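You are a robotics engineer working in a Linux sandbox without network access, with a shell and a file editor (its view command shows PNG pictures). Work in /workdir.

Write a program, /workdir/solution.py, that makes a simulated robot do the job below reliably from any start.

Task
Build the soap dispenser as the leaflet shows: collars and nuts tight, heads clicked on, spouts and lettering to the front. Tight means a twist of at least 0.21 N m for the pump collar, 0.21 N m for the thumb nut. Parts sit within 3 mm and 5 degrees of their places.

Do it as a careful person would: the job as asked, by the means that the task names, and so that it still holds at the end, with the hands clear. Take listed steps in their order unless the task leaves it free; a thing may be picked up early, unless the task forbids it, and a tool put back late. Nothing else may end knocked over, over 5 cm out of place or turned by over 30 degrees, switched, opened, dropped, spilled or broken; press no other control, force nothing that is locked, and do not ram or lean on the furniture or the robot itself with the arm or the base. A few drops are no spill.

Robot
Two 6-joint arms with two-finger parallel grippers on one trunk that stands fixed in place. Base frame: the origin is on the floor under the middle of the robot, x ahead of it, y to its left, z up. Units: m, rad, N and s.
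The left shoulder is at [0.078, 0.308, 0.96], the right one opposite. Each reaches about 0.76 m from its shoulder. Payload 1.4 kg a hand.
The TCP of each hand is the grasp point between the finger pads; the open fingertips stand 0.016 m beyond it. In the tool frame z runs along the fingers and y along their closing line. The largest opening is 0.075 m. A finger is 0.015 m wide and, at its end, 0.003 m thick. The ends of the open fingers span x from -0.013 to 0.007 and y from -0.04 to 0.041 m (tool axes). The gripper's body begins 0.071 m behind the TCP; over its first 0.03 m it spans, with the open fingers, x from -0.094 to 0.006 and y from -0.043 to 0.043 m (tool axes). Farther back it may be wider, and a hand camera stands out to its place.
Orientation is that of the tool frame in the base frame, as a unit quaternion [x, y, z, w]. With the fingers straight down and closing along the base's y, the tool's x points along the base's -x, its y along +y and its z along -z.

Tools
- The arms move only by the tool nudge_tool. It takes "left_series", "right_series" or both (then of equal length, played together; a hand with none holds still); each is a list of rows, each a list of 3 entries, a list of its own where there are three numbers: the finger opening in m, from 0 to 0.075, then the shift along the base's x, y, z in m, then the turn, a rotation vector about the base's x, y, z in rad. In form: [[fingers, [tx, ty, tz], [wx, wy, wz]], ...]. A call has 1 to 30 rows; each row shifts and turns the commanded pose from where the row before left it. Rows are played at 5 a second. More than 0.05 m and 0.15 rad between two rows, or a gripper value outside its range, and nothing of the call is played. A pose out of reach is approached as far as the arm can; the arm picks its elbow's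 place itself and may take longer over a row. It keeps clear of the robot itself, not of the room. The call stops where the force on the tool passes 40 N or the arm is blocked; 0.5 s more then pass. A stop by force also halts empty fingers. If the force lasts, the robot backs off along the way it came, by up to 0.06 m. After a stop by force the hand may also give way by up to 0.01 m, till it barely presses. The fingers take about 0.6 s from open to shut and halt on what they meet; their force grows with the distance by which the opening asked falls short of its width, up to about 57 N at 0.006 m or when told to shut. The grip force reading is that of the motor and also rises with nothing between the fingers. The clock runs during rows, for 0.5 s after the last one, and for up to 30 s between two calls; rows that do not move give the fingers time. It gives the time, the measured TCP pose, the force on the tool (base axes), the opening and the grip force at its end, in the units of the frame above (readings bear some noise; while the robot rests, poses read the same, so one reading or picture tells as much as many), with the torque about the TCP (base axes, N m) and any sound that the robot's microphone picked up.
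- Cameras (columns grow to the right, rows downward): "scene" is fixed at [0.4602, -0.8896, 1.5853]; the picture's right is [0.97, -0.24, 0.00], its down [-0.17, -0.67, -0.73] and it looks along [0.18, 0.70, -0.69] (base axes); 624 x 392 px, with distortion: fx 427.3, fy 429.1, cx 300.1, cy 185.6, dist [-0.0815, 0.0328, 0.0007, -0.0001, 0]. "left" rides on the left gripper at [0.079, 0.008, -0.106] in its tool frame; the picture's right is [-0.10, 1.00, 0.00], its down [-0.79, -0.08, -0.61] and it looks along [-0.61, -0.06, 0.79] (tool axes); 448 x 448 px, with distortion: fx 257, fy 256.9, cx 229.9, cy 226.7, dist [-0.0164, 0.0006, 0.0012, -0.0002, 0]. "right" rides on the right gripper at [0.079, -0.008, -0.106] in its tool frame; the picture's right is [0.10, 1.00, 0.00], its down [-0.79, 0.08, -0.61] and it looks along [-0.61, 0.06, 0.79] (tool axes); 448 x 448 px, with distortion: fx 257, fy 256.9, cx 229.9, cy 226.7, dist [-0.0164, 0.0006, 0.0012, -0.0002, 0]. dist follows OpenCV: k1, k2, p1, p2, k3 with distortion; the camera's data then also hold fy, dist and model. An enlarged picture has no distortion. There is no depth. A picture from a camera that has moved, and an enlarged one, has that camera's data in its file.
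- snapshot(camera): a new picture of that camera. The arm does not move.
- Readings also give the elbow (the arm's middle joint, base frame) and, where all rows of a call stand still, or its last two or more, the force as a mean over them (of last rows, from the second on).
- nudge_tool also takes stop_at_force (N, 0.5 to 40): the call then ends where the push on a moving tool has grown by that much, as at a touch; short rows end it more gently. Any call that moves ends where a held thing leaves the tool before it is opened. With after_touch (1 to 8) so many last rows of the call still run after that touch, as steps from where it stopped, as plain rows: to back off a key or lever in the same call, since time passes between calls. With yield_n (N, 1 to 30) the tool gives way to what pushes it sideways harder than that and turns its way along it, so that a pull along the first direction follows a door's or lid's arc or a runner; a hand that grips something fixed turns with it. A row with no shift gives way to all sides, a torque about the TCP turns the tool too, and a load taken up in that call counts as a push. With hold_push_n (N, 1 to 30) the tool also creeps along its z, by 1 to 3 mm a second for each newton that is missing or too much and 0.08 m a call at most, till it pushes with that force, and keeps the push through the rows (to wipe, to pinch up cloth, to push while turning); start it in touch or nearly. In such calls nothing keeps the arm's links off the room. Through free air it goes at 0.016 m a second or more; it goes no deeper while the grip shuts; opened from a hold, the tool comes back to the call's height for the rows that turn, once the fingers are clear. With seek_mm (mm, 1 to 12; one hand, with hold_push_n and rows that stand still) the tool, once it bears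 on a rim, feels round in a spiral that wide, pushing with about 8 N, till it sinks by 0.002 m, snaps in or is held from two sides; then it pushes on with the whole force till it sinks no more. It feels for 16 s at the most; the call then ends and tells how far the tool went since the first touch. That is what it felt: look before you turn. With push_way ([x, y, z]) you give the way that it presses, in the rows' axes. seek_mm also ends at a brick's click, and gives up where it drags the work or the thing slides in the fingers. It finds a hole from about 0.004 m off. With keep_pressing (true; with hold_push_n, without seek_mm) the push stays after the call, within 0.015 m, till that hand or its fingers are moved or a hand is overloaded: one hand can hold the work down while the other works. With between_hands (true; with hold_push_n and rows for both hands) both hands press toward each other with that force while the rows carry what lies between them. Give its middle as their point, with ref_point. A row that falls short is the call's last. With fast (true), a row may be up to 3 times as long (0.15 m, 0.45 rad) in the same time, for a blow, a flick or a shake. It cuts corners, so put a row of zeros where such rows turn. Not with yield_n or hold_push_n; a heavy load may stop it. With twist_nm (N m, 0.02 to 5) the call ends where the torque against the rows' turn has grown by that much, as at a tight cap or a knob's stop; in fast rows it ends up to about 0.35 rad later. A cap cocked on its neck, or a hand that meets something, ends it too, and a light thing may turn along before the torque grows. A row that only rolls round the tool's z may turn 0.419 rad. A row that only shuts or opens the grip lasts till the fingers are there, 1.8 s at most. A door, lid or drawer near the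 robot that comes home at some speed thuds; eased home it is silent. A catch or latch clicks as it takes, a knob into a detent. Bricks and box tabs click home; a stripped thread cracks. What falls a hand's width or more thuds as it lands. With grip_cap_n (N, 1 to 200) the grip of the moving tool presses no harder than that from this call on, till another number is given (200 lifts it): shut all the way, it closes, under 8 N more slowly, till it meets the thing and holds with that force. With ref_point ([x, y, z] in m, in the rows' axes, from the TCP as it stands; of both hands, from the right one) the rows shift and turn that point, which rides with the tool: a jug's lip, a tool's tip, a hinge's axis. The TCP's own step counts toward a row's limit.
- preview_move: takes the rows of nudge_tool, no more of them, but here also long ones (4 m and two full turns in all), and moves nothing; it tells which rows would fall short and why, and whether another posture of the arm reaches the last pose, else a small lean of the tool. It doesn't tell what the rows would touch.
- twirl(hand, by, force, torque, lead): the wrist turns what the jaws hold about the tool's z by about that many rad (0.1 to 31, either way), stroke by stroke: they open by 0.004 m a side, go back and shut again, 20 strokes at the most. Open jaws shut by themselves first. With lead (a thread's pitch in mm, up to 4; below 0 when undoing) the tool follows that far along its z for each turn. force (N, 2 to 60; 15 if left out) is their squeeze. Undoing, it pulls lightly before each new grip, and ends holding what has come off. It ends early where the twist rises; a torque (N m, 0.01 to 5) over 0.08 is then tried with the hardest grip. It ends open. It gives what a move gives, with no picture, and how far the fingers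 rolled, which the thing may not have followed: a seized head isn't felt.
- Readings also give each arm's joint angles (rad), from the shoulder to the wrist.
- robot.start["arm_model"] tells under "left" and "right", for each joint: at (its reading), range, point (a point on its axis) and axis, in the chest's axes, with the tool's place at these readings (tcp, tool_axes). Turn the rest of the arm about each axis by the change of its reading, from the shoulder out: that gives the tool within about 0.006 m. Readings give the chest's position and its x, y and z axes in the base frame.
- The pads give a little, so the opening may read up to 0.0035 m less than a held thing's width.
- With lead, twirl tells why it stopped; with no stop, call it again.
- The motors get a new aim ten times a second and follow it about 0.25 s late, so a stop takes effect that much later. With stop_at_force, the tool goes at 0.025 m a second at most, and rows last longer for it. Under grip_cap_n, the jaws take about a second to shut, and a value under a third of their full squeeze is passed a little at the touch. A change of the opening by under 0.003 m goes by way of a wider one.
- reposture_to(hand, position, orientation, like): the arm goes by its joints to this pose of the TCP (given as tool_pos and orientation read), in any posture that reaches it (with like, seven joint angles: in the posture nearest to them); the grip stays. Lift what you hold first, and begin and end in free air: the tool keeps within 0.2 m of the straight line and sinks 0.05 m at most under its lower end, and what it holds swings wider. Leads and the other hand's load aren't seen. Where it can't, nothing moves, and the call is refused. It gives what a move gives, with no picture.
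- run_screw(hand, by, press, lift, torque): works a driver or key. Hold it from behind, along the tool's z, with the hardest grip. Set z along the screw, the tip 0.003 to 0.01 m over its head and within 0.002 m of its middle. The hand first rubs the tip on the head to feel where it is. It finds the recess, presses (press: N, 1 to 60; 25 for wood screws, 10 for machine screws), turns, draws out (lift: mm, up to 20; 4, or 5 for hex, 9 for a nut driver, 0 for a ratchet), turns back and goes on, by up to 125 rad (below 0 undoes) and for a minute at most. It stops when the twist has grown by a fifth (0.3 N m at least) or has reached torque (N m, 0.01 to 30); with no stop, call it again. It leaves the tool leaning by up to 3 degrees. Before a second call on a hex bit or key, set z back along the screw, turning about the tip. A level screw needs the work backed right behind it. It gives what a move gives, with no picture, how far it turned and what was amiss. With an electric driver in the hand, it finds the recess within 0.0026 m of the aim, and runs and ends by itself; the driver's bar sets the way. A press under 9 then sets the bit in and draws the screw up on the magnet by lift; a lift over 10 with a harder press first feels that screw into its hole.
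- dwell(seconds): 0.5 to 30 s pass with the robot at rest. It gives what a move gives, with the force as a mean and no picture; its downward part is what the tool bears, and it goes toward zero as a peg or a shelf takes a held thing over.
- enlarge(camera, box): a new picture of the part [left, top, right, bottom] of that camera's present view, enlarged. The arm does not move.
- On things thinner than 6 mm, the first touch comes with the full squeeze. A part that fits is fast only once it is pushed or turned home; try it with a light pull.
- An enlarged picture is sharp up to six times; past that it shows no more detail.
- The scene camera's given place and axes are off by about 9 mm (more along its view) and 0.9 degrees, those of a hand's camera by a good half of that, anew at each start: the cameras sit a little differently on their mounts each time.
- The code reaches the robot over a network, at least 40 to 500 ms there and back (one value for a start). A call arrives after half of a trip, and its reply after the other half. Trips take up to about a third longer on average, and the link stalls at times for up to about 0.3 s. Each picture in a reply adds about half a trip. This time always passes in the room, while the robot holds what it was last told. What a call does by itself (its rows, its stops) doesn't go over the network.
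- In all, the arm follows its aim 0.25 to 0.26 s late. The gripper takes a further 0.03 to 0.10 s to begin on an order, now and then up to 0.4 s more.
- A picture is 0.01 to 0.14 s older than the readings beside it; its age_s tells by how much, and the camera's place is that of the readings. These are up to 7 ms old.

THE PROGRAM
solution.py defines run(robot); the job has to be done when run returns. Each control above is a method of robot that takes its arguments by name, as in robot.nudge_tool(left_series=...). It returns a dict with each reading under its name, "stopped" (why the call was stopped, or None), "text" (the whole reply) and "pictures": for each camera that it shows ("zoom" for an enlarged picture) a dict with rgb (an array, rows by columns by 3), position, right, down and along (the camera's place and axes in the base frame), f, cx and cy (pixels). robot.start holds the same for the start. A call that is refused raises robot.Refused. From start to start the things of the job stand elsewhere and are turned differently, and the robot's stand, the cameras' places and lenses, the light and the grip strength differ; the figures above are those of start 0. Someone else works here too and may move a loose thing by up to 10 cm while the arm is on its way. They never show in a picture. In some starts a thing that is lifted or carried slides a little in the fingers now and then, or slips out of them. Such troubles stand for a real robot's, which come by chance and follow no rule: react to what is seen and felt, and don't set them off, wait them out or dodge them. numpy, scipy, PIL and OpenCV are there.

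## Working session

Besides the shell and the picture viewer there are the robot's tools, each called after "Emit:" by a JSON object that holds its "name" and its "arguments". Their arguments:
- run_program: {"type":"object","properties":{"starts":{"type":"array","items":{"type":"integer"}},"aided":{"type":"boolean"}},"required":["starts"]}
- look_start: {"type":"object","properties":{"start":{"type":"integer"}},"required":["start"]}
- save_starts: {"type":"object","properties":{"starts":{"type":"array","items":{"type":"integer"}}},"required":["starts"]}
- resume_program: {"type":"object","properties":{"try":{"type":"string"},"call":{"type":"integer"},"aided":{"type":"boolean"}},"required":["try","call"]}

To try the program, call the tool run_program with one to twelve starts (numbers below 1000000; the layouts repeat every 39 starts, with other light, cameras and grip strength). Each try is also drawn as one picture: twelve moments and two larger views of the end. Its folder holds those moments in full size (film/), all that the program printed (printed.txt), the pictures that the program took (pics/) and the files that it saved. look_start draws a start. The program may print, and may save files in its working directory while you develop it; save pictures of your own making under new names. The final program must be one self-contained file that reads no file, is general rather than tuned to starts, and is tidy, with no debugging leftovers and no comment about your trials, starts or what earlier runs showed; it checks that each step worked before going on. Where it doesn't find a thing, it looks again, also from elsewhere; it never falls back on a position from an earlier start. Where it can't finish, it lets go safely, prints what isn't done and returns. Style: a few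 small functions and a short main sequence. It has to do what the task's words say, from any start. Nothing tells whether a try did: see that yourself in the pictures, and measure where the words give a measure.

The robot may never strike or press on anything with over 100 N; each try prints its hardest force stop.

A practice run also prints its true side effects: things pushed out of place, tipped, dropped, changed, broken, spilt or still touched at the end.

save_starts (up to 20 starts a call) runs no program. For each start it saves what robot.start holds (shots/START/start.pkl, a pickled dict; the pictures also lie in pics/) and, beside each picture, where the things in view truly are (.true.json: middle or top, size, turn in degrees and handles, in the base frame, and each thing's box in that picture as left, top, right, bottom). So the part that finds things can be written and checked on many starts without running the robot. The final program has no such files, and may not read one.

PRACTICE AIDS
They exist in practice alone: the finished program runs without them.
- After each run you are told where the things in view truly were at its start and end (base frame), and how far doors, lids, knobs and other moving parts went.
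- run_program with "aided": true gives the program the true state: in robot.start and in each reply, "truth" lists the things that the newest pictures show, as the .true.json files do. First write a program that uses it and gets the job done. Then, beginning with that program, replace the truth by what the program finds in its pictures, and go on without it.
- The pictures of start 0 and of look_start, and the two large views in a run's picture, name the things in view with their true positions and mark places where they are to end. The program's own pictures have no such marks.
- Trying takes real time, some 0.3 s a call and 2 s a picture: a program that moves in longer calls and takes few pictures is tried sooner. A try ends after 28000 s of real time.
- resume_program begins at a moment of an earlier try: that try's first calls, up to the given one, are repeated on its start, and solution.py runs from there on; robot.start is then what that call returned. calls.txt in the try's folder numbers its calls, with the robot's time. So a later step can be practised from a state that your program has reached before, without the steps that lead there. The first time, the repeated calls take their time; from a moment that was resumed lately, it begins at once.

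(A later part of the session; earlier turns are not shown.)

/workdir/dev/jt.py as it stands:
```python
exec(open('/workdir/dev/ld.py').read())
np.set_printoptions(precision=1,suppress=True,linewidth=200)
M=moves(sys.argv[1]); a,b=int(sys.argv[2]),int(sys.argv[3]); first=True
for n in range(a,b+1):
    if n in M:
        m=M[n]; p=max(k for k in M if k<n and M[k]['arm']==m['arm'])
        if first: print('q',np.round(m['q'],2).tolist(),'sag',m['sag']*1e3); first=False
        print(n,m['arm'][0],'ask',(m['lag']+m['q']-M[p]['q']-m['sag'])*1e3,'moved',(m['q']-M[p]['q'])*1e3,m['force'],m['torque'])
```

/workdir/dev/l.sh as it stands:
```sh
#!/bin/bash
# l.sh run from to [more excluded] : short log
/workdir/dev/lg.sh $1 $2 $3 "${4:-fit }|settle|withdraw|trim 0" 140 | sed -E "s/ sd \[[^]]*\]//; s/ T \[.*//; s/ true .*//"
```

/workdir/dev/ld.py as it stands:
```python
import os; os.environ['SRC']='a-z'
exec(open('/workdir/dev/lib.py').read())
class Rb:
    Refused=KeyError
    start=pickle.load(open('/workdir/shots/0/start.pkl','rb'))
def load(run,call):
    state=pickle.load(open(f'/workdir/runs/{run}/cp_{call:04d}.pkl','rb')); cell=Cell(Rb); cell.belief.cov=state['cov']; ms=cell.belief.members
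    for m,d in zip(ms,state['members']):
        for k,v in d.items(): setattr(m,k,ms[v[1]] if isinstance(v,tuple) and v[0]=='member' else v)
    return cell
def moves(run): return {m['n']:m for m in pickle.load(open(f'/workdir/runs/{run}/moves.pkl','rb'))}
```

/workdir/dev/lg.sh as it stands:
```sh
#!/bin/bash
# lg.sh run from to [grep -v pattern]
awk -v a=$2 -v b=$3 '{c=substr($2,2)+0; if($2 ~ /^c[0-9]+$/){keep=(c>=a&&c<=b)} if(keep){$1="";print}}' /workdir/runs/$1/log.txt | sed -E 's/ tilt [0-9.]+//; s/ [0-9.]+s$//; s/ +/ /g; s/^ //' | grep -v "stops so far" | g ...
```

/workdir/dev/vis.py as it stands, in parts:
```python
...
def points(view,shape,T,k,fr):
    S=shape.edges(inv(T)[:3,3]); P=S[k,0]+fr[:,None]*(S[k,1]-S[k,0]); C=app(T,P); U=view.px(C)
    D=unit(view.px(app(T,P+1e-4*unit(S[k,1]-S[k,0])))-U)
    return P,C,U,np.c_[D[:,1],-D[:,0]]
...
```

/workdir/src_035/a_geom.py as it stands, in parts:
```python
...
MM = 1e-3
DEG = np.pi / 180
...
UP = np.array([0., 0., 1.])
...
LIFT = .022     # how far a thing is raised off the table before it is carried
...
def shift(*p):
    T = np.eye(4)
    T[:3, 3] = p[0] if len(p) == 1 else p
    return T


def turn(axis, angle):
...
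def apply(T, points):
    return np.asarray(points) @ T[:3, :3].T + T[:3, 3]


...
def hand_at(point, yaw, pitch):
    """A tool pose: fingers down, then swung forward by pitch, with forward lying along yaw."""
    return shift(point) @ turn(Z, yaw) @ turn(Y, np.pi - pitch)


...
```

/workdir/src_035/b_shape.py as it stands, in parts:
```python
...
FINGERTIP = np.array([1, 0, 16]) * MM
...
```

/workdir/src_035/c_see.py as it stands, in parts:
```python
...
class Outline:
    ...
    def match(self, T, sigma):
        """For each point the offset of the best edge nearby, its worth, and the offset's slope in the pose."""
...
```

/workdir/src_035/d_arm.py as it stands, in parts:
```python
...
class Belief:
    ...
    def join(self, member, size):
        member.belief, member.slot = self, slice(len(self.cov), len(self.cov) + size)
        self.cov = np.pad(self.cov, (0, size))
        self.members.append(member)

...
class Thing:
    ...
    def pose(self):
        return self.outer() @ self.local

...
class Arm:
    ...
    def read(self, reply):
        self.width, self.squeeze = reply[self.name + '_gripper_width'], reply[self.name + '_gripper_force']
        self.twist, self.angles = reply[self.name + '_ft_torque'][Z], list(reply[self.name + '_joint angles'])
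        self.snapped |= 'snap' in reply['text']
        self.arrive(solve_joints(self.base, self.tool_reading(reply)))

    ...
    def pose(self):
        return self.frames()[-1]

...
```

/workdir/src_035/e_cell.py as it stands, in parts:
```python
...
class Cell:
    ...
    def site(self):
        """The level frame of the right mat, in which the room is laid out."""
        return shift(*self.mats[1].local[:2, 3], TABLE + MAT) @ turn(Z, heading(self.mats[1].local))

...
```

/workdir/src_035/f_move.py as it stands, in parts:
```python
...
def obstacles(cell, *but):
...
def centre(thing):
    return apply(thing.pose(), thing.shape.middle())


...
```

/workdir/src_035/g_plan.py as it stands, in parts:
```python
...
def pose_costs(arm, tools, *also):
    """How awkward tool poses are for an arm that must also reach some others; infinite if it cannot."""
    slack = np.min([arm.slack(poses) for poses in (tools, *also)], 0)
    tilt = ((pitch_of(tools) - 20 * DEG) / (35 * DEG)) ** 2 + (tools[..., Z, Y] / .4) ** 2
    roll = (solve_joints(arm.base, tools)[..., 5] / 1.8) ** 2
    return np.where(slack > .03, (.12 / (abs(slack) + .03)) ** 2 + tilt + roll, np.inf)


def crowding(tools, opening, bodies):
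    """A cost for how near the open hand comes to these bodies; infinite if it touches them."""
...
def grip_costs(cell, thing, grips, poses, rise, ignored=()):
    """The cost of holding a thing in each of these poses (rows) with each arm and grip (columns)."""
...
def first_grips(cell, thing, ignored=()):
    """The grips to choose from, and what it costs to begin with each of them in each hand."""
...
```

View /workdir/dev/v.png

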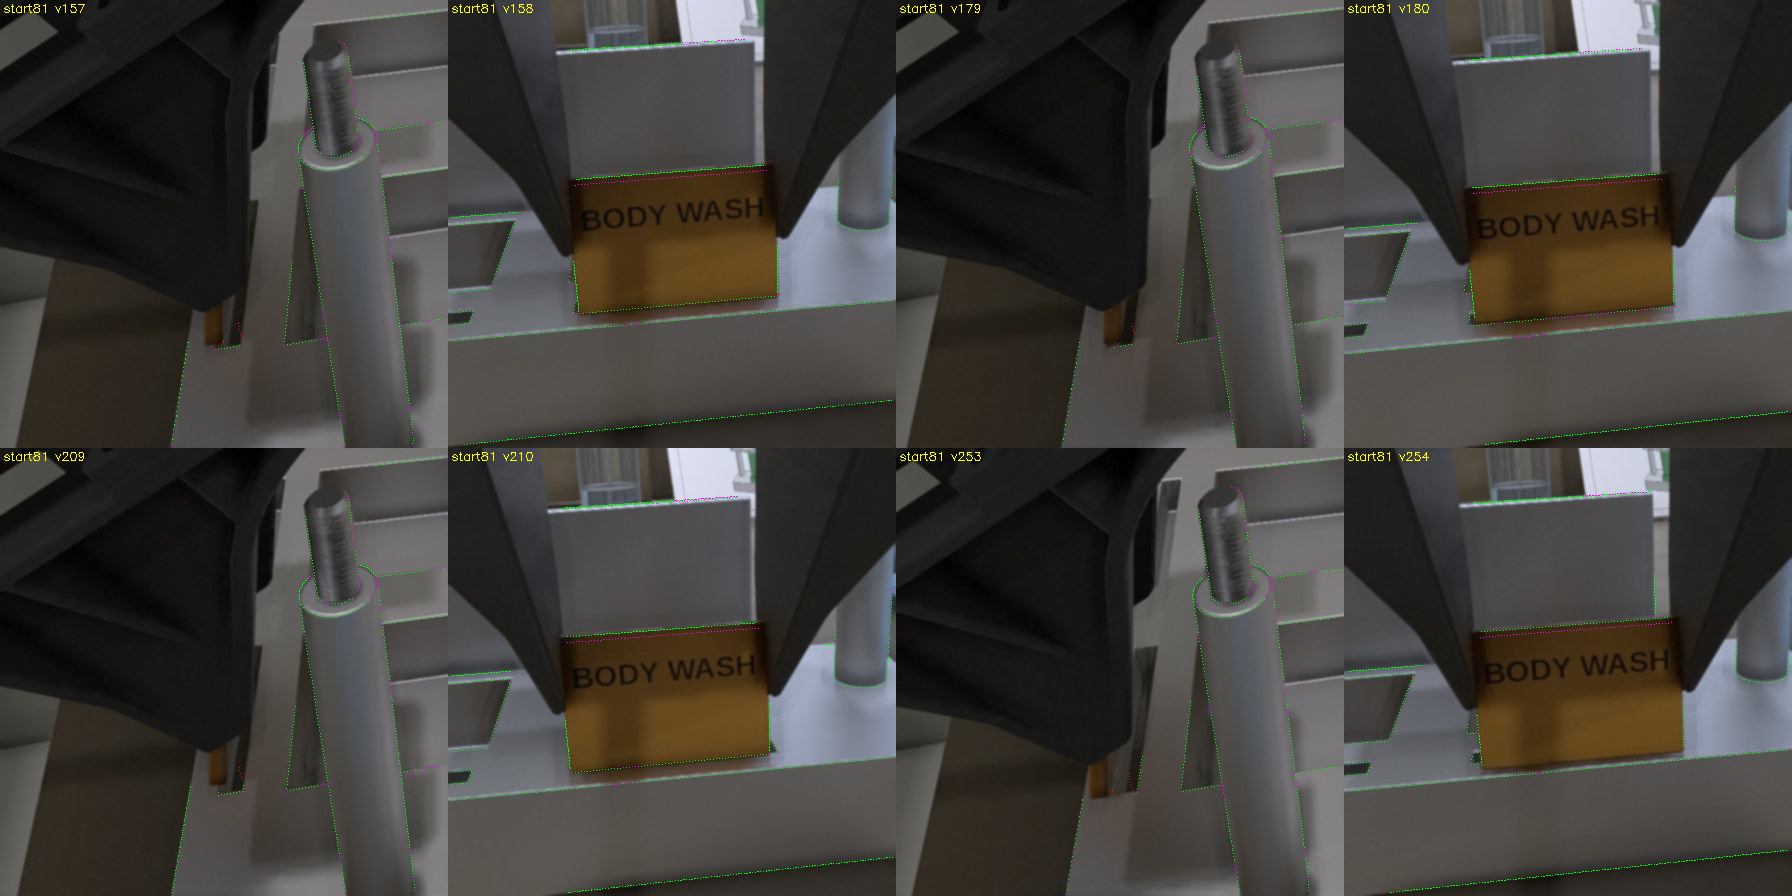

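```bash
cd /workdir; cat > dev/st.py <<'EOF'
import re,sys,glob,collections
run=sys.argv[1]; names=None
for d in sorted(glob.glob(f'/workdir/runs/{run}_start*'),key=lambda s:int(s.split('start')[1])):
    out=[];n=0;last=0;miss=0
    for l in open(d+'/log.txt'):
        m=re.match(r'\s*[\d.]+ c(\d+)\s+(.*)',l)
        if not m: continue
        c,t=int(m[1]),m[2]
        if re.match(r'sink \S+ 4 False',t): miss+=1
        if t.startswith('CHECKPOINT'): out.append('%4d%s'%(c-last,'*%d'%miss if miss else '  ')); last=c; miss=0; names=names or []
    print(d[-2:],' '.join(out))
EOF
python3 dev/st.py 035; cat src/c_see.py | sed -n 1,215p
```

```text
40   71    108     40     52     55     49     66    100     55     55     46    102    114     99     46    153    172*1   50     51     58      8  
41   86     23     45     46     43     41     46     81     52     43     42     89     98    127*1  146*1  166    128     53     60     47      8  
44   87     64     45     45     51     36     41     61     48     47     58    105    129     93     64    169*1  165     61     57     60      8  
52   86     46     52     58     52     37     71     41     47     53     50     97    106    141*2  209    175    169*1   56     63     54      8  
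53   87     55     50     40     40     42     36     46     43     42     60     94     88     98    166*1  183    166     56     59     50      8  
56   84     84    607  
57   84     22     55     46    152*4   41     47     43     49     46     47    196*4  168*2   98    194*3  173    135     64     57     56      8  
58   81     51     67     39     59     91*1   65     84     51     42     48     95     96     99     88    172    165     46     51     52      8  
81   63     27    417*13   51     55     42     90     74     54     48     57     89     90     96     51    123    154     49     55     55      8  
82   84     86     93     37     44     50     40     36     47     54     42     90     87     97     52    136    181*1   68     60     51      8  
86   79     76     57     67*1   53     38     51     56     41     47     46     93    353  
90   73     35     60     40     43     44     65     81     46     45     54     94     89    150*3  159*1  148    172     50     51     56      8  


# ---------------------------------------------------------------- fitting models to pictures

# hue and its tolerance in degrees, least and most saturation
COLOURS = {'green': (135, 35, .25, 1), 'purple': (268, 32, .2, 1), 'orange': (28, 13, .62, 1),
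           'gold': (50, 20, .4, 1), 'blue': (208, 22, .22, 1), 'grey': (0, 180, 0, .24), 'black': (0, 180, 0, .5)}
GOOD_FIT, GOOD_FIND = .17, .2


def camera_pose(picture):
    T = shift(picture['position'])
    T[:3, :3] = Rotation.from_matrix(np.c_[picture['right'], picture['down'], picture['along']]).as_matrix()
    return T


class View:
    """An undistorted picture, its edges, and the screens (shape, pose, margin) that stand in the way."""

    def __init__(self, picture, balance=1):
        self.focus, self.centre = picture['f'], np.array([picture['cx'], picture['cy']])
        self.size, self.screens, self.masks = np.array(picture['rgb'].shape[1::-1]), [], {}
        self.smooth = cv2.GaussianBlur((picture['rgb'] * balance).astype(np.float32), (0, 0), 1)
        light = self.smooth.mean(2, keepdims=True)
        layers = np.concatenate([light, 1.5 * (self.smooth - light)], 2)
        gx, gy = cv2.Sobel(layers, -1, 1, 0) / 8, cv2.Sobel(layers, -1, 0, 1) / 8
        xx, xy, yy = (gx * gx).sum(2), (gx * gy).sum(2), (gy * gy).sum(2)
        floor = 3 * np.sqrt(np.median(xx + yy)) + .024 * cv2.GaussianBlur(light, (0, 0), 4) + .05
        self.tensor = np.stack([xx, xy, yy, floor], 2).astype(np.float32)

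    def pixels(self, points):
        return points[..., :2] / points[..., 2:] * self.focus + self.centre

    def rays(self, pixels):
        return np.c_[(pixels - self.centre) / self.focus, np.ones(len(pixels))]

    def mask(self, colour):
        if colour not in self.masks:
            hue, saturation, value = cv2.split(cv2.cvtColor(self.smooth / 255, cv2.COLOR_RGB2HSV))
            middle, tolerance, least, most = COLOURS[colour]
            lit = value < .5 * np.percentile(value, 75) if colour == 'black' else value > .06
            self.masks[colour] = (lit & (abs((hue - middle + 180) % 360 - 180) <= tolerance)
                                  & (saturation >= least) & (saturation <= most))
        return self.masks[colour]

    def inside(self, pixels):
        return ((pixels > 3) & (pixels < self.size - 4)).all(-1)

    def sample(self, layer, pixels):
        u, v = np.moveaxis(np.clip(np.round(pixels), 0, self.size - 1).astype(int), -1, 0)
        return layer[v, u]

    def screened(self, points, own=None):
        """Which points, given in the camera's frame, lie behind a screen."""
        hidden = np.zeros(len(points), bool)
        for shape, pose, margin in self.screens:
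            if shape is not own:
                hidden |= shape.hides(apply(inv(pose), points), inv(pose)[:3, 3], margin)
        return hidden

    def shadow(self, *screens):
        """The pixels that these screens cover."""
        layer = np.zeros(self.size[::-1], np.uint8)
        for shape, pose, _ in screens:
            for ids, _, _ in shape.solids:
                seen = apply(pose, shape.points[ids])
                if seen[:, Z].min() > .01:
                    cv2.fillConvexPoly(layer, cv2.convexHull(self.pixels(seen).astype(np.int32)), 1)
        return cv2.dilate(layer, np.ones((7, 7))) > 0

    def tint(self, shape, T):
        """The share of a shape's visible inside that has its colour."""
        core = apply(T, shape.core)
        core = core[self.inside(self.pixels(core)) & ~self.screened(core, shape)]
        return self.sample(self.mask(shape.colour), self.pixels(core)).mean() if shape.colour and len(core) else 1.

    def blurred(self, sigma):
        other = copy.copy(self)
        other.tensor = cv2.GaussianBlur(self.tensor, (0, 0), sigma)
        return other

    def edges(self, pixels, normals):
        """The strength of an edge across these normals, raw and on a scale from 0 to 1."""
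        xx, xy, yy, floor = np.moveaxis(
            cv2.remap(self.tensor, pixels.astype(np.float32), None, cv2.INTER_LINEAR), -1, 0)
        a, b = normals.astype(np.float32).T[..., None]
        across = np.maximum(xx * a * a + 2 * xy * a * b + yy * b * b, 0)
        strength = np.maximum(np.sqrt(across) - 1.5 * np.sqrt(np.maximum(xx + yy - across, 0)), 0)
        return strength, (strength / (strength + floor + 1e-3)) ** 2


class Outline:
    """Evenly spaced points on the edges of a shape that can be seen in a view."""

    def __init__(self, view, shape, T, step=4., screened=True):
        seen = apply(T, shape.points)
        flat = view.pixels(np.c_[seen[:, :2], np.maximum(seen[:, 2], .005)])
        pairs = [shape.creases]
        for ids, _, outlined in shape.solids:
            if outlined:
                hull = ids[cv2.convexHull(flat[ids].astype(np.float32), returnPoints=False)[:, 0]]
                pairs.append(np.c_[hull, np.roll(hull, -1)])
        pairs = np.concatenate(pairs)
        pairs = pairs[(seen[pairs, 2] > .02).all(1)]
        lengths = np.linalg.norm(flat[pairs[:, 1]] - flat[pairs[:, 0]], axis=1).clip(0, 2000)
        marks = np.arange(step / 2, lengths.sum(), step)
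        which = np.searchsorted(np.cumsum(lengths), marks)
        self.view, self.pairs = view, pairs[which]
        self.shares = 1 - (np.cumsum(lengths)[which] - marks) / lengths[which]
        self.bind(shape)
        if screened:
            self.keep(view.inside(view.pixels(apply(T, self.points))))
            self.keep(~view.screened(apply(T, self.points), shape))
        self.keep(~shape.hides(self.points, inv(T)[:3, 3], -.15 * MM))

    def thinned(self, count, weights=None):
        """Keeps so many points, the more densely the greater their weights."""
        total = np.cumsum(np.ones(len(self.points)) if weights is None else weights)
        self.keep(np.unique(np.searchsorted(total, (np.arange(count) + .5) / count * total[-1])) if len(total) else [])
        return self

    def leverage(self, T, cov):
        """Shares by which the points count if each direction of doubt is to count alike."""
        _, normals, motion = self.project(T)
        slope = np.einsum('ni,nij->nj', normals, motion)
        shares = (slope @ np.linalg.inv(slope.T @ slope + len(slope) / 10 * np.linalg.inv(cov)) * slope).sum(1)
        shares = np.minimum(shares / shares.mean(), 6) + .3
        return shares / shares.sum()

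    def bind(self, shape):
        start, end = shape.points[self.pairs.T]
        self.points, self.tangents = start + self.shares[:, None] * (end - start), unit(end - start)

    def keep(self, chosen):
        for name in 'pairs', 'shares', 'points', 'tangents':
            setattr(self, name, getattr(self, name)[chosen])

    def project(self, T):
        """Pixels and edge normals of the points, and how the pixels move with the pose."""
        seen = apply(T, self.points)
        slope = np.concatenate([np.tile(np.eye(2), (len(seen), 1, 1)), -seen[:, :2, None] / seen[:, 2:, None]], 2)
        slope = slope * (self.view.focus / seen[:, 2:, None]) @ T[:3, :3]
        along = unit(np.einsum('nij,nj->ni', slope, self.tangents))
        motion = np.concatenate([slope, np.cross(self.points[:, None], slope)], 2)
        return self.view.pixels(seen), along[:, ::-1] * [1, -1], motion

    def match(self, T, sigma):
        """For each point the offset of the best edge nearby, its worth, and the offset's slope in the pose."""
        pixels, normals, motion = self.project(T)
        steps = np.arange(-np.ceil(3 * sigma) - 1, np.ceil(3 * sigma) + 2)
        strength, worth = self.view.edges(pixels[:, None] + steps[:, None] * normals[:, None], normals)
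        a, b, c = strength[:, :-2], strength[:, 1:-1], strength[:, 2:]
        offsets = steps[1:-1] + np.clip((a - c) / np.minimum(a - 2 * b + c, -1e-6) / 2, -.5, .5)
        worth = np.where((b >= a) & (b > c), worth[:, 1:-1] * np.exp(-(offsets / sigma) ** 2 / 2), 0)
        best = np.arange(len(pixels)), worth.argmax(1)
        return offsets[best], worth[best], np.einsum('ni,nij->nj', normals, motion)


def ball_grid(radii, limit):
    """Integer points inside an ellipsoid, or None if there are too many."""
    grid = np.zeros((1, 0))
    for k, radius in enumerate(radii):
        ticks = np.arange(-int(radius), int(radius) + 1)
        grid = np.c_[np.repeat(grid, len(ticks), 0), np.tile(ticks, len(grid))]
        grid = grid[((grid / radii[:k + 1]) ** 2).sum(1) <= 1]
        if len(grid) > limit:
            return None
    return grid


def peaks(scores, places, apart, count):
    """Indices of the best scores whose places lie apart."""
    scores, found = scores.copy(), []
    while len(found) < count and len(scores) and scores.max() > -1:
        found.append(scores.argmax())
        scores[np.linalg.norm(places - places[found[-1]], axis=1) < apart] = -1
    return found


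def guesses(view, shape, T, cov, count):
    """Searches the doubt about a pose; gives the likeliest poses and the coarseness in pixels."""
    outline = Outline(view, shape, T)
    if len(outline.points) < 12:
        return [], 0
    pixels, normals, motion = outline.thinned(140, outline.leverage(T, cov)).project(T)
    root = np.linalg.cholesky(cov)
    _, sizes, ways = np.linalg.svd(np.einsum('ni,nij->nj', normals, motion) @ root / len(pixels) ** .5, False)
    step = 2.2
    while (grid := ball_grid(3.2 * sizes / step + 1e-6, 9000)) is None:
        step *= 1.2
    sigmas = grid * step / (sizes + 1e-6)
    moves = sigmas @ ways @ root.T
    spots = pixels[:, None] + (motion @ moves.T).transpose(0, 2, 1)
    scores = view.blurred(step / 2).edges(spots, normals)[1].mean(0) * np.exp(-(sigmas ** 2).sum(1) / 80)
    return [T @ exp6(moves[i]) for i in peaks(scores, grid, 2.3, count)], step


class Fit:
    """A pose refined on the edges in a view, from a guess and against an expectation."""

    def __init__(self, view, shape, guess, expected, cov, sigma):
        self.pose, self.score, self.count, self.tint, self.surprise = guess, 0, 0, 0, 0
        prior = np.linalg.inv(cov)
        for stage in np.geomspace(max(sigma, 1.2), 1.2, 4):
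            outline = Outline(view, shape, self.pose)
            if len(outline.points) < 12:
                return
            for last in 0, 0, 1:
                offsets, worth, slope = outline.match(self.pose, stage)
                self.weight, self.pull = (slope.T * worth / stage ** 2 @ term for term in (slope, offsets))
                off = log6(inv(expected) @ self.pose)
                if not last or stage > 1.3:
                    self.pose = self.pose @ exp6(np.linalg.solve(self.weight + prior, self.pull - prior @ off))
        self.score, self.count, self.surprise = worth @ outline.leverage(self.pose, cov), len(worth), off @ prior @ off
        self.tint = view.tint(shape, self.pose)
```

```bash
cd /workdir; sed -n 215,280p src/c_see.py; dev/l.sh 035_start52 925 1045 | grep -v "grip" | cut -c1-125 | head -64
```

```text
        self.tint = view.tint(shape, self.pose)
        self.temper(outline.points)

    def temper(self, points, flaw=.2 * MM):
        """Limits the trust in the fit by what a small flaw of the model would do to it."""
        middle, eye = points.mean(0), inv(self.pose)[:3, 3]
        ratio = flaw / np.linalg.norm(points.std(0))
        floor = np.diag([flaw ** 2 / 2] * 3 + [ratio ** 2] * 3)
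        floor[:3, :3] += np.outer(middle - eye, middle - eye) * ratio ** 2
        carry = adjoint(shift(middle))
        damp = np.linalg.inv(np.eye(6) + self.weight @ carry @ floor @ carry.T)
        self.weight, self.pull = damp @ self.weight, damp @ self.pull

    def merit(self):
        return self.score * (.4 + .6 * self.tint) * np.exp(-self.surprise / 120)


def best_fit(view, shape, expected, cov, count=3):
    cov = cov + np.diag(doubt(.2, .2, .1, .1) ** 2)
    poses, step = guesses(view, shape, expected, cov, count)
    return max((Fit(view, shape, pose, expected, cov, 1.2 * step) for pose in poses), key=Fit.merit, default=None)


def pinned(view, shape, T, cov, pixels):
    """The doubt about a pose that is left once its place in the picture is known to so many pixels."""
    motion = Outline(view, shape, T, screened=False).project(T)[2].mean(0) / pixels
    return np.linalg.inv(np.linalg.inv(cov + np.diag(doubt(.2, .2, .1, .1) ** 2)) + motion.T @ motion)


def halo(view, shape, T):
    """Points, in the shape's frame, that are seen just outside of it."""
    points = shape.points[cv2.convexHull(view.pixels(apply(T, shape.points)).astype(np.float32), returnPoints=False)[:, 0]]
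    points = np.r_[points, points[:1]]
    along = np.r_[0, np.cumsum(np.linalg.norm(np.diff(points, axis=0), axis=1))]
    ring = np.transpose([np.interp(np.linspace(0, along[-1], 32), along, axis) for axis in points.T])
    sight = unit(ring - inv(T)[:3, 3])
    outward = unit(np.cross(np.gradient(ring, axis=0), sight))
    outward *= np.sign((outward * (ring - ring.mean(0))).sum())
    return ring + outward * (.012 * along[-1] + 3 * T[Z, 3] / view.focus)


def coloured_share(view, colour, pixels):
    clear = view.inside(pixels) & ~view.sample(view.blind, pixels)
    return (view.sample(view.mask(colour), pixels) & clear).sum(-1) / (clear.sum(-1) + 1e-9), clear.mean(-1)


def sightings(view, shape, to_camera, poses, spacing):
    """Scores poses in the room, all turned alike, by colour and by edges blurred to the spacing in pixels."""
    seen = lambda points, places: view.pixels(apply(to_camera, points @ poses[0, :3, :3].T + places[:, None]))
    scores, places = np.zeros(len(poses)), poses[:, :3, 3]
    pixels = seen(shape.core, places)
    tint, in_view = coloured_share(view, shape.colour, pixels)
    tiles = np.where((tint > .55) & (in_view > .45), pixels.mean(1) // (32 * spacing) @ [1, 100], np.nan)
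    for tile in np.unique(tiles[tiles == tiles]):
        ids = np.flatnonzero(tiles == tile)
        ids = ids[np.argsort(-tint[ids])[:400]]
        T = to_camera @ poses[ids[0]]
        outline = Outline(view, shape, T, 2 * spacing, screened=False).thinned(90)
        if len(outline.points) > 5:
            pixels = seen(outline.points, places[ids])
            worth = view.edges(pixels.swapaxes(0, 1), outline.project(T)[1])[1].T
            clear = view.inside(pixels) & ~view.sample(view.blind, pixels)
            spill = coloured_share(view, shape.colour, seen(halo(view, shape, T), places[ids]))[0]
            scores[ids] = ((worth * clear).sum(1) / (.6 * clear.sum(1) + .4 * clear.shape[1])
                           * tint[ids] ** 2 * (1 - spill / 2) ** 3)
    return scores
c925 stroke right 14 miss (4.62 -2.27 -0.22 | -0.37 -1.03 -0.64) F [-8.0, -2.8, 0.8]
c929 SEAT collar 3 True (0.0 -0.0 -0.0 | 0.0 -0.0 -0.0)
c933 TIGHTEN True 0.1 4 (0.43 -0.55 0.41 | 0.01 0.43 -4.07) F [-1.8, -1.0, 0.0]
c936 SEAT collar 3 True (-0.0 0.0 -0.2 | 0.0 -0.1 0.0)
c937 CHECKPOINT collar 3
c937 plan lock bar left w46 z6 yaw -270 pitch 22 slack 0.38 -> yaw -83 pitch 22 slack 0.54 final
c937 pick left lock bar
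c946 trim 3 (0.88 0.84 -2.18 | 0.00 0.55 0.31) -> (-0.53 0.45 -0.96 | -0.72 0.73 0.42)
c949 enter left
c952 post_observer left
c955 SEAT lock bar True (-3.1 3.6 49.4 | 1.4 0.8 -1.6)
c956 trim 1 (3.60 -3.13 -0.43 | -1.30 -1.00 1.60) -> (-0.39 -1.23 0.71 | -0.92 -0.29 1.49)
c961 SEAT lock bar True (-3.1 2.4 22.7 | 0.4 1.0 0.4)
c968 trim 6 (1.29 -4.22 -2.15 | -1.10 -1.02 -0.38) -> (-1.40 -1.06 7.22 | -0.53 -0.46 -0.21)
c972 SEAT lock bar True (-0.3 0.8 18.2 | 0.7 0.8 0.2)
c979 trim 6 (0.96 -1.84 -2.20 | -0.77 -0.97 -0.24) -> (0.52 -0.84 0.26 | -1.04 -1.48 -0.02)
c983 SEAT lock bar True (-0.5 1.2 26.0 | 0.6 0.9 0.3)
c989 trim 6 (1.09 -1.42 0.19 | -0.76 -1.34 -0.29) -> (-0.32 -1.39 9.70 | -0.06 -0.33 -0.09)
c989 TROUBLE in enter the lock bar cannot be lined up with its seat
c989 FAILED lock bar : the lock bar cannot be lined up with its seat
c989 recover
c996 check_bracket
c999 plan lock bar left w45 z6 yaw 0 pitch 24 slack 0.20 -> yaw -82 pitch 22 slack 0.51 final
c999 enter left
c1002 post_observer left
c1005 SEAT lock bar True (4.6 -5.6 52.0 | -2.7 -0.6 -0.4)
c1011 trim 6 (-5.30 4.88 -3.01 | 2.58 0.94 0.39) -> (0.87 -1.24 15.33 | 1.33 -1.45 0.12)
c1016 SEAT lock bar True (-2.9 3.2 23.8 | 0.8 0.5 0.3)
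c1022 trim 6 (3.53 -2.96 2.36 | -0.81 -0.72 -0.34) -> (1.09 -0.87 3.25 | 0.20 0.63 0.04)
c1026 SEAT lock bar True (-1.9 0.1 24.1 | -0.4 -0.7 -0.2)
c1032 trim 6 (2.08 -0.05 2.12 | 0.18 0.55 0.18) -> (1.93 -1.34 2.20 | -0.18 0.16 0.09)
c1036 SEAT lock bar True (-2.4 2.0 22.3 | 0.0 -0.3 0.0)
c1043 trim 6 (2.97 -2.48 2.31 | -0.92 -0.75 -0.11) -> (-1.52 -0.58 13.84 | 0.25 0.68 -0.17)
c1043 TROUBLE in enter the lock bar cannot be lined up with its seat
c1043 FAILED lock bar : the lock bar cannot be lined up with its seat
c1043 recover
```

```bash
cd /workdir; python3 dev/jt.py 035_start52 950 989 | cut -c1-170
```

```text
q [-0.66, 0.88, -0.83, -0.34, -0.3, -0.77] sag [ 0.  -5.5 -2.  -1.2  4.2  0. ]
951 l ask [ -590.5   257.  -1048.2   463.2  -717.9 -2420.5] moved [ -584.7   305.5 -1060.4   491.5  -693.3 -2407.1] [9.5, -7.2, 0.4] [0.1, 0.01, 0.09]
953 r ask [1088.2   60.1   86.9 -286.9  -36.8 -216.5] moved [1084.2   36.2   82.5 -272.2  -23.  -213.2] [0.7, -1.8, 1.0] [-0.04, 0.05, 0.1]
956 l ask [ -2.9  -7.    9.8 -24.6  -1.1   0. ] moved [ -1.9  -4.5  11.6 -25.8   1.1   0.3] [1.0, 0.1, -2.0] [-0.03, -0.01, 0.01]
957 l ask [   0.4  -75.3  171.6 -147.8   -2.8   43.3] moved [   1.4  -26.9  151.4 -122.6   -1.    31.8] [9.6, -6.2, 0.4] [0.04, 0.0, -0.09]
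962 l ask [ -4.   -4.8 -38.5  24.6  22.  -19.3] moved [ -0.6  -2.6 -18.6  17.1  13.3  -3.8] [-4.5, 3.3, -3.7] [-0.07, 0.02, 0.03]
963 l ask [ -4.1  -0.1   8.7 -21.6  -3.5   0. ] moved [ -2.7   0.5  15.6 -12.7   0.9   2. ] [2.5, -2.0, -0.2] [0.03, 0.05, 0.0]
964 l ask [ -0.1  -0.1   0.  -14.1  -8.3  -4.4] moved [ 0.8 -1.6 -2.1 -5.6 -3.7 -5.9] [-7.8, 4.4, -5.0] [-0.04, -0.03, -0.03]
965 l ask [-2.8 -0.2  0.3 -6.9  0.1 -0. ] moved [-0.1  1.  -5.7  2.7 -0.   0.4] [1.9, -1.9, 0.0] [0.0, 0.04, -0.01]
966 l ask [-1.1  0.   1.5 -6.  -4.4 -0. ] moved [-0.2 -0.2  1.9 -3.3 -0.  -1.1] [-7.5, 5.0, -4.7] [-0.05, -0.04, -0.02]
967 l ask [-0.8 -0.2  0.5 -3.3 -5.   0. ] moved [  0.9   2.6 -19.   12.1  -0.3   1.3] [-8.7, 7.3, -4.7] [-0.01, -0.05, -0.01]
968 l ask [-1.3  4.   1.8 -1.5 -3.6  0.8] moved [ 2.5 25.4  4.6 -5.4 -0.5  2.4] [-2.0, 0.5, -3.6] [-0.05, -0.07, 0.0]
973 l ask [ -2.7 -60.  -25.   27.7   0.   -3.6] moved [ -1.1 -20.9 -12.2  18.8   1.1  -1.2] [2.9, -2.7, -3.0] [-0.04, -0.09, -0.05]
974 l ask [-1.4  2.8  1.  -8.4 -1.8 -2.7] moved [ 1.5 10.5  3.  -2.4 -2.7 -5.6] [-2.2, 1.8, -1.9] [-0.02, -0.04, -0.02]
975 l ask [-1.3 -1.2 -0.4 -7.4 -0.6  1.9] moved [-1.   1.6 -2.6  1.1  0.3 -0.6] [0.2, -0.6, -1.6] [-0.05, 0.02, 0.03]
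976 l ask [-1.  -1.1 -0.6 -6.4 -0.9  2.4] moved [ -1.8  -1.4 -30.   -2.    0.2   1.4] [1.7, -0.6, 0.6] [-0.05, -0.07, 0.01]
977 l ask [-1.1  8.5  7.  13.2  0.9  1.7] moved [ 1.1 20.7 -7.4 33.9 -0.7  1.6] [-5.5, 4.6, -5.0] [-0.04, -0.05, 0.0]
978 l ask [ -1.1  -1.7   1.1 -10.3  -0.2   0.3] moved [-1.   0.9 -5.4  0.1  2.2  1.4] [-8.4, 5.3, -4.6] [-0.05, -0.02, 0.0]
979 l ask [-0.8 -0.   0.5 -6.1 -1.7 -0.8] moved [-0.3  1.7 -2.5  0.7 -2.3 -0.7] [-0.7, 1.1, -1.1] [-0.01, 0.0, -0.01]
984 l ask [ -3.2  -3.6   6.6 -10.4   1.8  -3.1] moved [-1.9  0.6 -1.3 -1.1  2.  -2.5] [-0.4, 0.2, -1.6] [0.03, 0.02, -0.04]
985 l ask [-1.1 -0.1  0.1 -3.4 -0.4 -1.4] moved [ 0.9 -0.4 16.3 -5.4 -1.6 -0.8] [4.8, -3.2, 0.3] [0.05, 0.05, -0.02]
986 l ask [ -1.2  -4.2  -0.3 -10.2   0.7  -0.5] moved [  1.1  -1.3   7.6 -16.4   3.   -1.4] [7.6, -4.7, 1.4] [-0.1, 0.05, 0.15]
987 l ask [-1.1 -4.1 -0.9  0.6 -2.7  0.8] moved [-1.8  0.1 -2.   3.1  1.   4.3] [4.2, -2.3, -0.1] [0.02, 0.05, -0.03]
988 l ask [-0.9 -3.7 -0.7 -1.2 -2.5 -2.3] moved [ 2.6 -9.8 12.8 -8.3 -0.9 -1.7] [-4.1, 4.3, -4.3] [-0.07, -0.06, 0.01]
989 l ask [-1.4 -3.9 -0.7 -2.7 -3.  -0.9] moved [  0.8  -4.7  25.7 -20.8  -2.6  -1.8] [6.0, -3.9, 0.0] [-0.08, 0.02, 0.04]
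```

```bash
cd /workdir; dev/l.sh 035_start86 742 940 xxx | grep -v "grip\|fit l br" | cut -c1-150 | head -40; ls runs/035_start86/pics | sed -n '/^07[4-9]/p' | grep -v json | tr '\n' ' '; cat dev/show.py | head -20 | cut -c1-200
```

```text
c745 lose collar 2
c745 check_bracket
c748 find_again collar 2
c751 discover r collar 2 none
c753 discover r collar 2 none
c756 discover l collar 2 none
c758 discover l collar 2 none
c758 comb
c761 discover r collar 2 none
c763 discover r collar 2 none
c765 discover r collar 2 sc 0.30 tint 0.88 n 30 sur 0.2 (504.5 -212.8 758.0 | -0.0 -0.0 0.2) truth [-2. 18.9 -6.5]
c767 discover r collar 2 none
c769 discover r collar 2 none
c771 discover r collar 2 none
c774 discover l collar 2 none
c776 discover l collar 2 none
c778 discover l collar 2 none
c780 discover l collar 2 none
c782 discover l collar 2 none
c784 discover l collar 2 none
c787 discover r collar 2 sc 0.30 tint 0.82 n 30 sur 0.1 (509.5 -213.6 757.9 | -0.0 0.0 0.3) truth [ 0.4 16.9 -6.5]
c789 discover r collar 2 none
c791 discover r collar 2 none
c793 discover r collar 2 none
c795 discover r collar 2 none
c797 discover r collar 2 none
c800 discover l collar 2 none
c802 discover l collar 2 none
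c804 discover l collar 2 none
c806 discover l collar 2 none
c808 discover l collar 2 none
c810 discover l collar 2 none
c813 discover r collar 2 none
c815 discover r collar 2 none
c817 discover r collar 2 none
c819 discover r collar 2 none
c822 discover l collar 2 none
c824 discover l collar 2 none
c826 discover l collar 2 none
c828 discover l collar 2 none
076_zoom.png 078_zoom.png # show.py cols run call call ... [run call ...] : raw pictures (upright), v<call> for overlays
exec(open('/workdir/dev/lib.py').read())
ims=[]
for a in sys.argv[2:]:
    if '_' in a: run=a; continue
    im=cv2.imread(f'/workdir/runs/{run}/v{int(a[1:]):04d}.jpg') if a[0]=='v' else np.clip(255*(pic(run,int(a))['rgb'][::-1,::-1,::-1]/255)**.75,0,255).astype(np.uint8)
    im=im.copy(); cv2.putText(im,run[4:]+' '+a,(3,12),0,.4,(0,255,255),1); ims.append(im)
sheet(ims,int(sys.argv[1]))
```

```bash
cd /workdir; cat > dev/t2.py <<'EOF'
exec(open('/workdir/dev/ld.py').read())
import time
def plan(cell,thing):
    top = np.r_[centre(thing)[:2], apply(thing.pose(), thing.shape.points)[:, Z].max()]
    radius = np.ptp(thing.shape.points[:, Y]) / 2
    ways = np.array(list(itertools.product(np.arange(-80, 81, 10) * DEG, np.arange(36, 65, 4) * DEG, (np.pi/2, -np.pi/2), (.004, .008), (.045, .065, .085))))
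    tools=np.array([shift(top-depth*UP)@hand_at(turn(Z,yaw)[:3,X]*(radius+.003+depth*np.tan(pitch+10*DEG)),yaw,pitch)@turn(Z,roll)@shift(-FINGERTIP) for yaw,pitch,roll,depth,_ in ways])
    steps = np.array([shift(-length * turn(Z, yaw)[:3, X]) for yaw, *_, length in ways])
    bodies=obstacles(cell,thing)
    c=np.min([pose_costs(arm, tools, steps @ tools) for arm in cell.arms],0)+sum(crowding(shift(h*UP)@way,0,bodies) for way,h in ((tools,0),(tools,.006),(steps@tools,0)))+(ways[:,3]<.005)*3
    ok=np.isfinite(c); ends=steps@thing.pose()
    key={}
    for k in np.flatnonzero(ok):
        kk=ways[k,0],ways[k,4]
        if kk not in key: key[kk]=grip_costs(cell,thing,thing.shape.grips,ends[k][None],LIFT).min()
        c[k]+=key[kk]
    k=c.argmin(); return c[k],ways[k],np.isfinite(c).sum()
run,call=sys.argv[1],int(sys.argv[2])
cell=load(run,call); th=cell.collars[0]; S=cell.site()
for y in (70,40,0,-60):
    row=[]
    for x in (-35,-25,-13,0,13):
        th.local=cell.mats[1].pose()@shift(x*MM,y*MM,0); th.parent=None
        g=first_grips(cell,th)[1].min()
        if g<12: row.append('grip %.0f'%g); continue
        c,w,n=plan(cell,th); row.append('%.0f(y%.0f p%.0f r%.0f d%.0f l%.0f n%d)'%(c,*(w[:3]/DEG),*(w[3:]*1e3),n) if n else 'none')
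    print(y,' | '.join(row))
EOF
python3 dev/t2.py 035_start86 611 & python3 dev/t2.py 035_start41 $(grep "CHECKPOINT insert 3" runs/035_start41/log.txt | sed -E 's/.* c([0-9]+) .*/\1/') > /tmp/o2 & python3 dev/t2.py 035_start52 $(grep "CHECKPOINT insert 3" runs/035_start52/log.txt | sed -E 's/.* c([0-9]+) .*/\1/') > /tmp/o3; wait; cat /tmp/o2 /tmp/o3; nproc
```

```text
70 7(y0 p40 r90 d8 l85 n41) | 11(y0 p44 r90 d4 l85 n13) | 19(y-30 p40 r90 d8 l65 n1) | none | none
40 4(y20 p36 r-90 d8 l85 n225) | 5(y20 p44 r-90 d8 l85 n183) | 8(y20 p52 r-90 d8 l85 n70) | 15(y-30 p52 r90 d4 l65 n16) | none
0 5(y20 p36 r-90 d8 l85 n87) | 6(y20 p44 r-90 d8 l85 n54) | 11(y0 p52 r90 d4 l45 n40) | 17(y-10 p56 r90 d4 l65 n15) | none
-60 4(y-10 p36 r90 d8 l65 n316) | 5(y10 p44 r-90 d8 l85 n242) | 6(y20 p48 r-90 d8 l85 n104) | 11(y20 p52 r-90 d4 l85 n31) | 20(y20 p56 r-90 d4 l85 n2)
70 6(y10 p36 r-90 d8 l85 n33) | 7(y-20 p36 r90 d8 l85 n10) | 14(y-20 p40 r90 d4 l85 n3) | 31(y10 p60 r90 d4 l45 n1) | none
40 4(y-10 p36 r90 d8 l85 n204) | 5(y-10 p44 r90 d8 l85 n150) | 8(y-10 p52 r90 d8 l65 n60) | 18(y0 p56 r90 d4 l85 n7) | 23(y-20 p56 r90 d4 l85 n2)
0 4(y-10 p36 r90 d8 l85 n63) | 6(y-20 p48 r90 d8 l85 n44) | 11(y-20 p48 r90 d4 l85 n32) | 17(y-10 p56 r90 d4 l65 n15) | none
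-60 4(y-10 p36 r90 d8 l45 n246) | 6(y-10 p44 r90 d8 l65 n170) | 10(y-10 p48 r90 d4 l85 n44) | 18(y0 p56 r-90 d4 l65 n6) | none
70 4(y-10 p36 r90 d8 l45 n206) | 5(y-10 p44 r90 d8 l45 n111) | 6(y-20 p48 r90 d8 l65 n63) | 11(y-20 p52 r90 d4 l65 n36) | 19(y-20 p56 r90 d4 l85 n4)
40 4(y-10 p36 r90 d8 l65 n309) | 5(y-20 p40 r90 d8 l85 n254) | 6(y-20 p52 r90 d8 l85 n124) | 10(y-20 p56 r90 d4 l85 n40) | 19(y-20 p56 r90 d4 l85 n3)
0 4(y-10 p36 r90 d8 l85 n95) | 6(y-20 p48 r90 d8 l85 n67) | 10(y-20 p52 r90 d4 l85 n45) | 17(y10 p56 r-90 d4 l65 n22) | none
-60 5(y-10 p36 r90 d8 l85 n129) | 7(y-20 p48 r90 d8 l85 n93) | 9(y10 p52 r-90 d8 l45 n38) | 14(y10 p56 r-90 d4 l65 n11) | none
2
```

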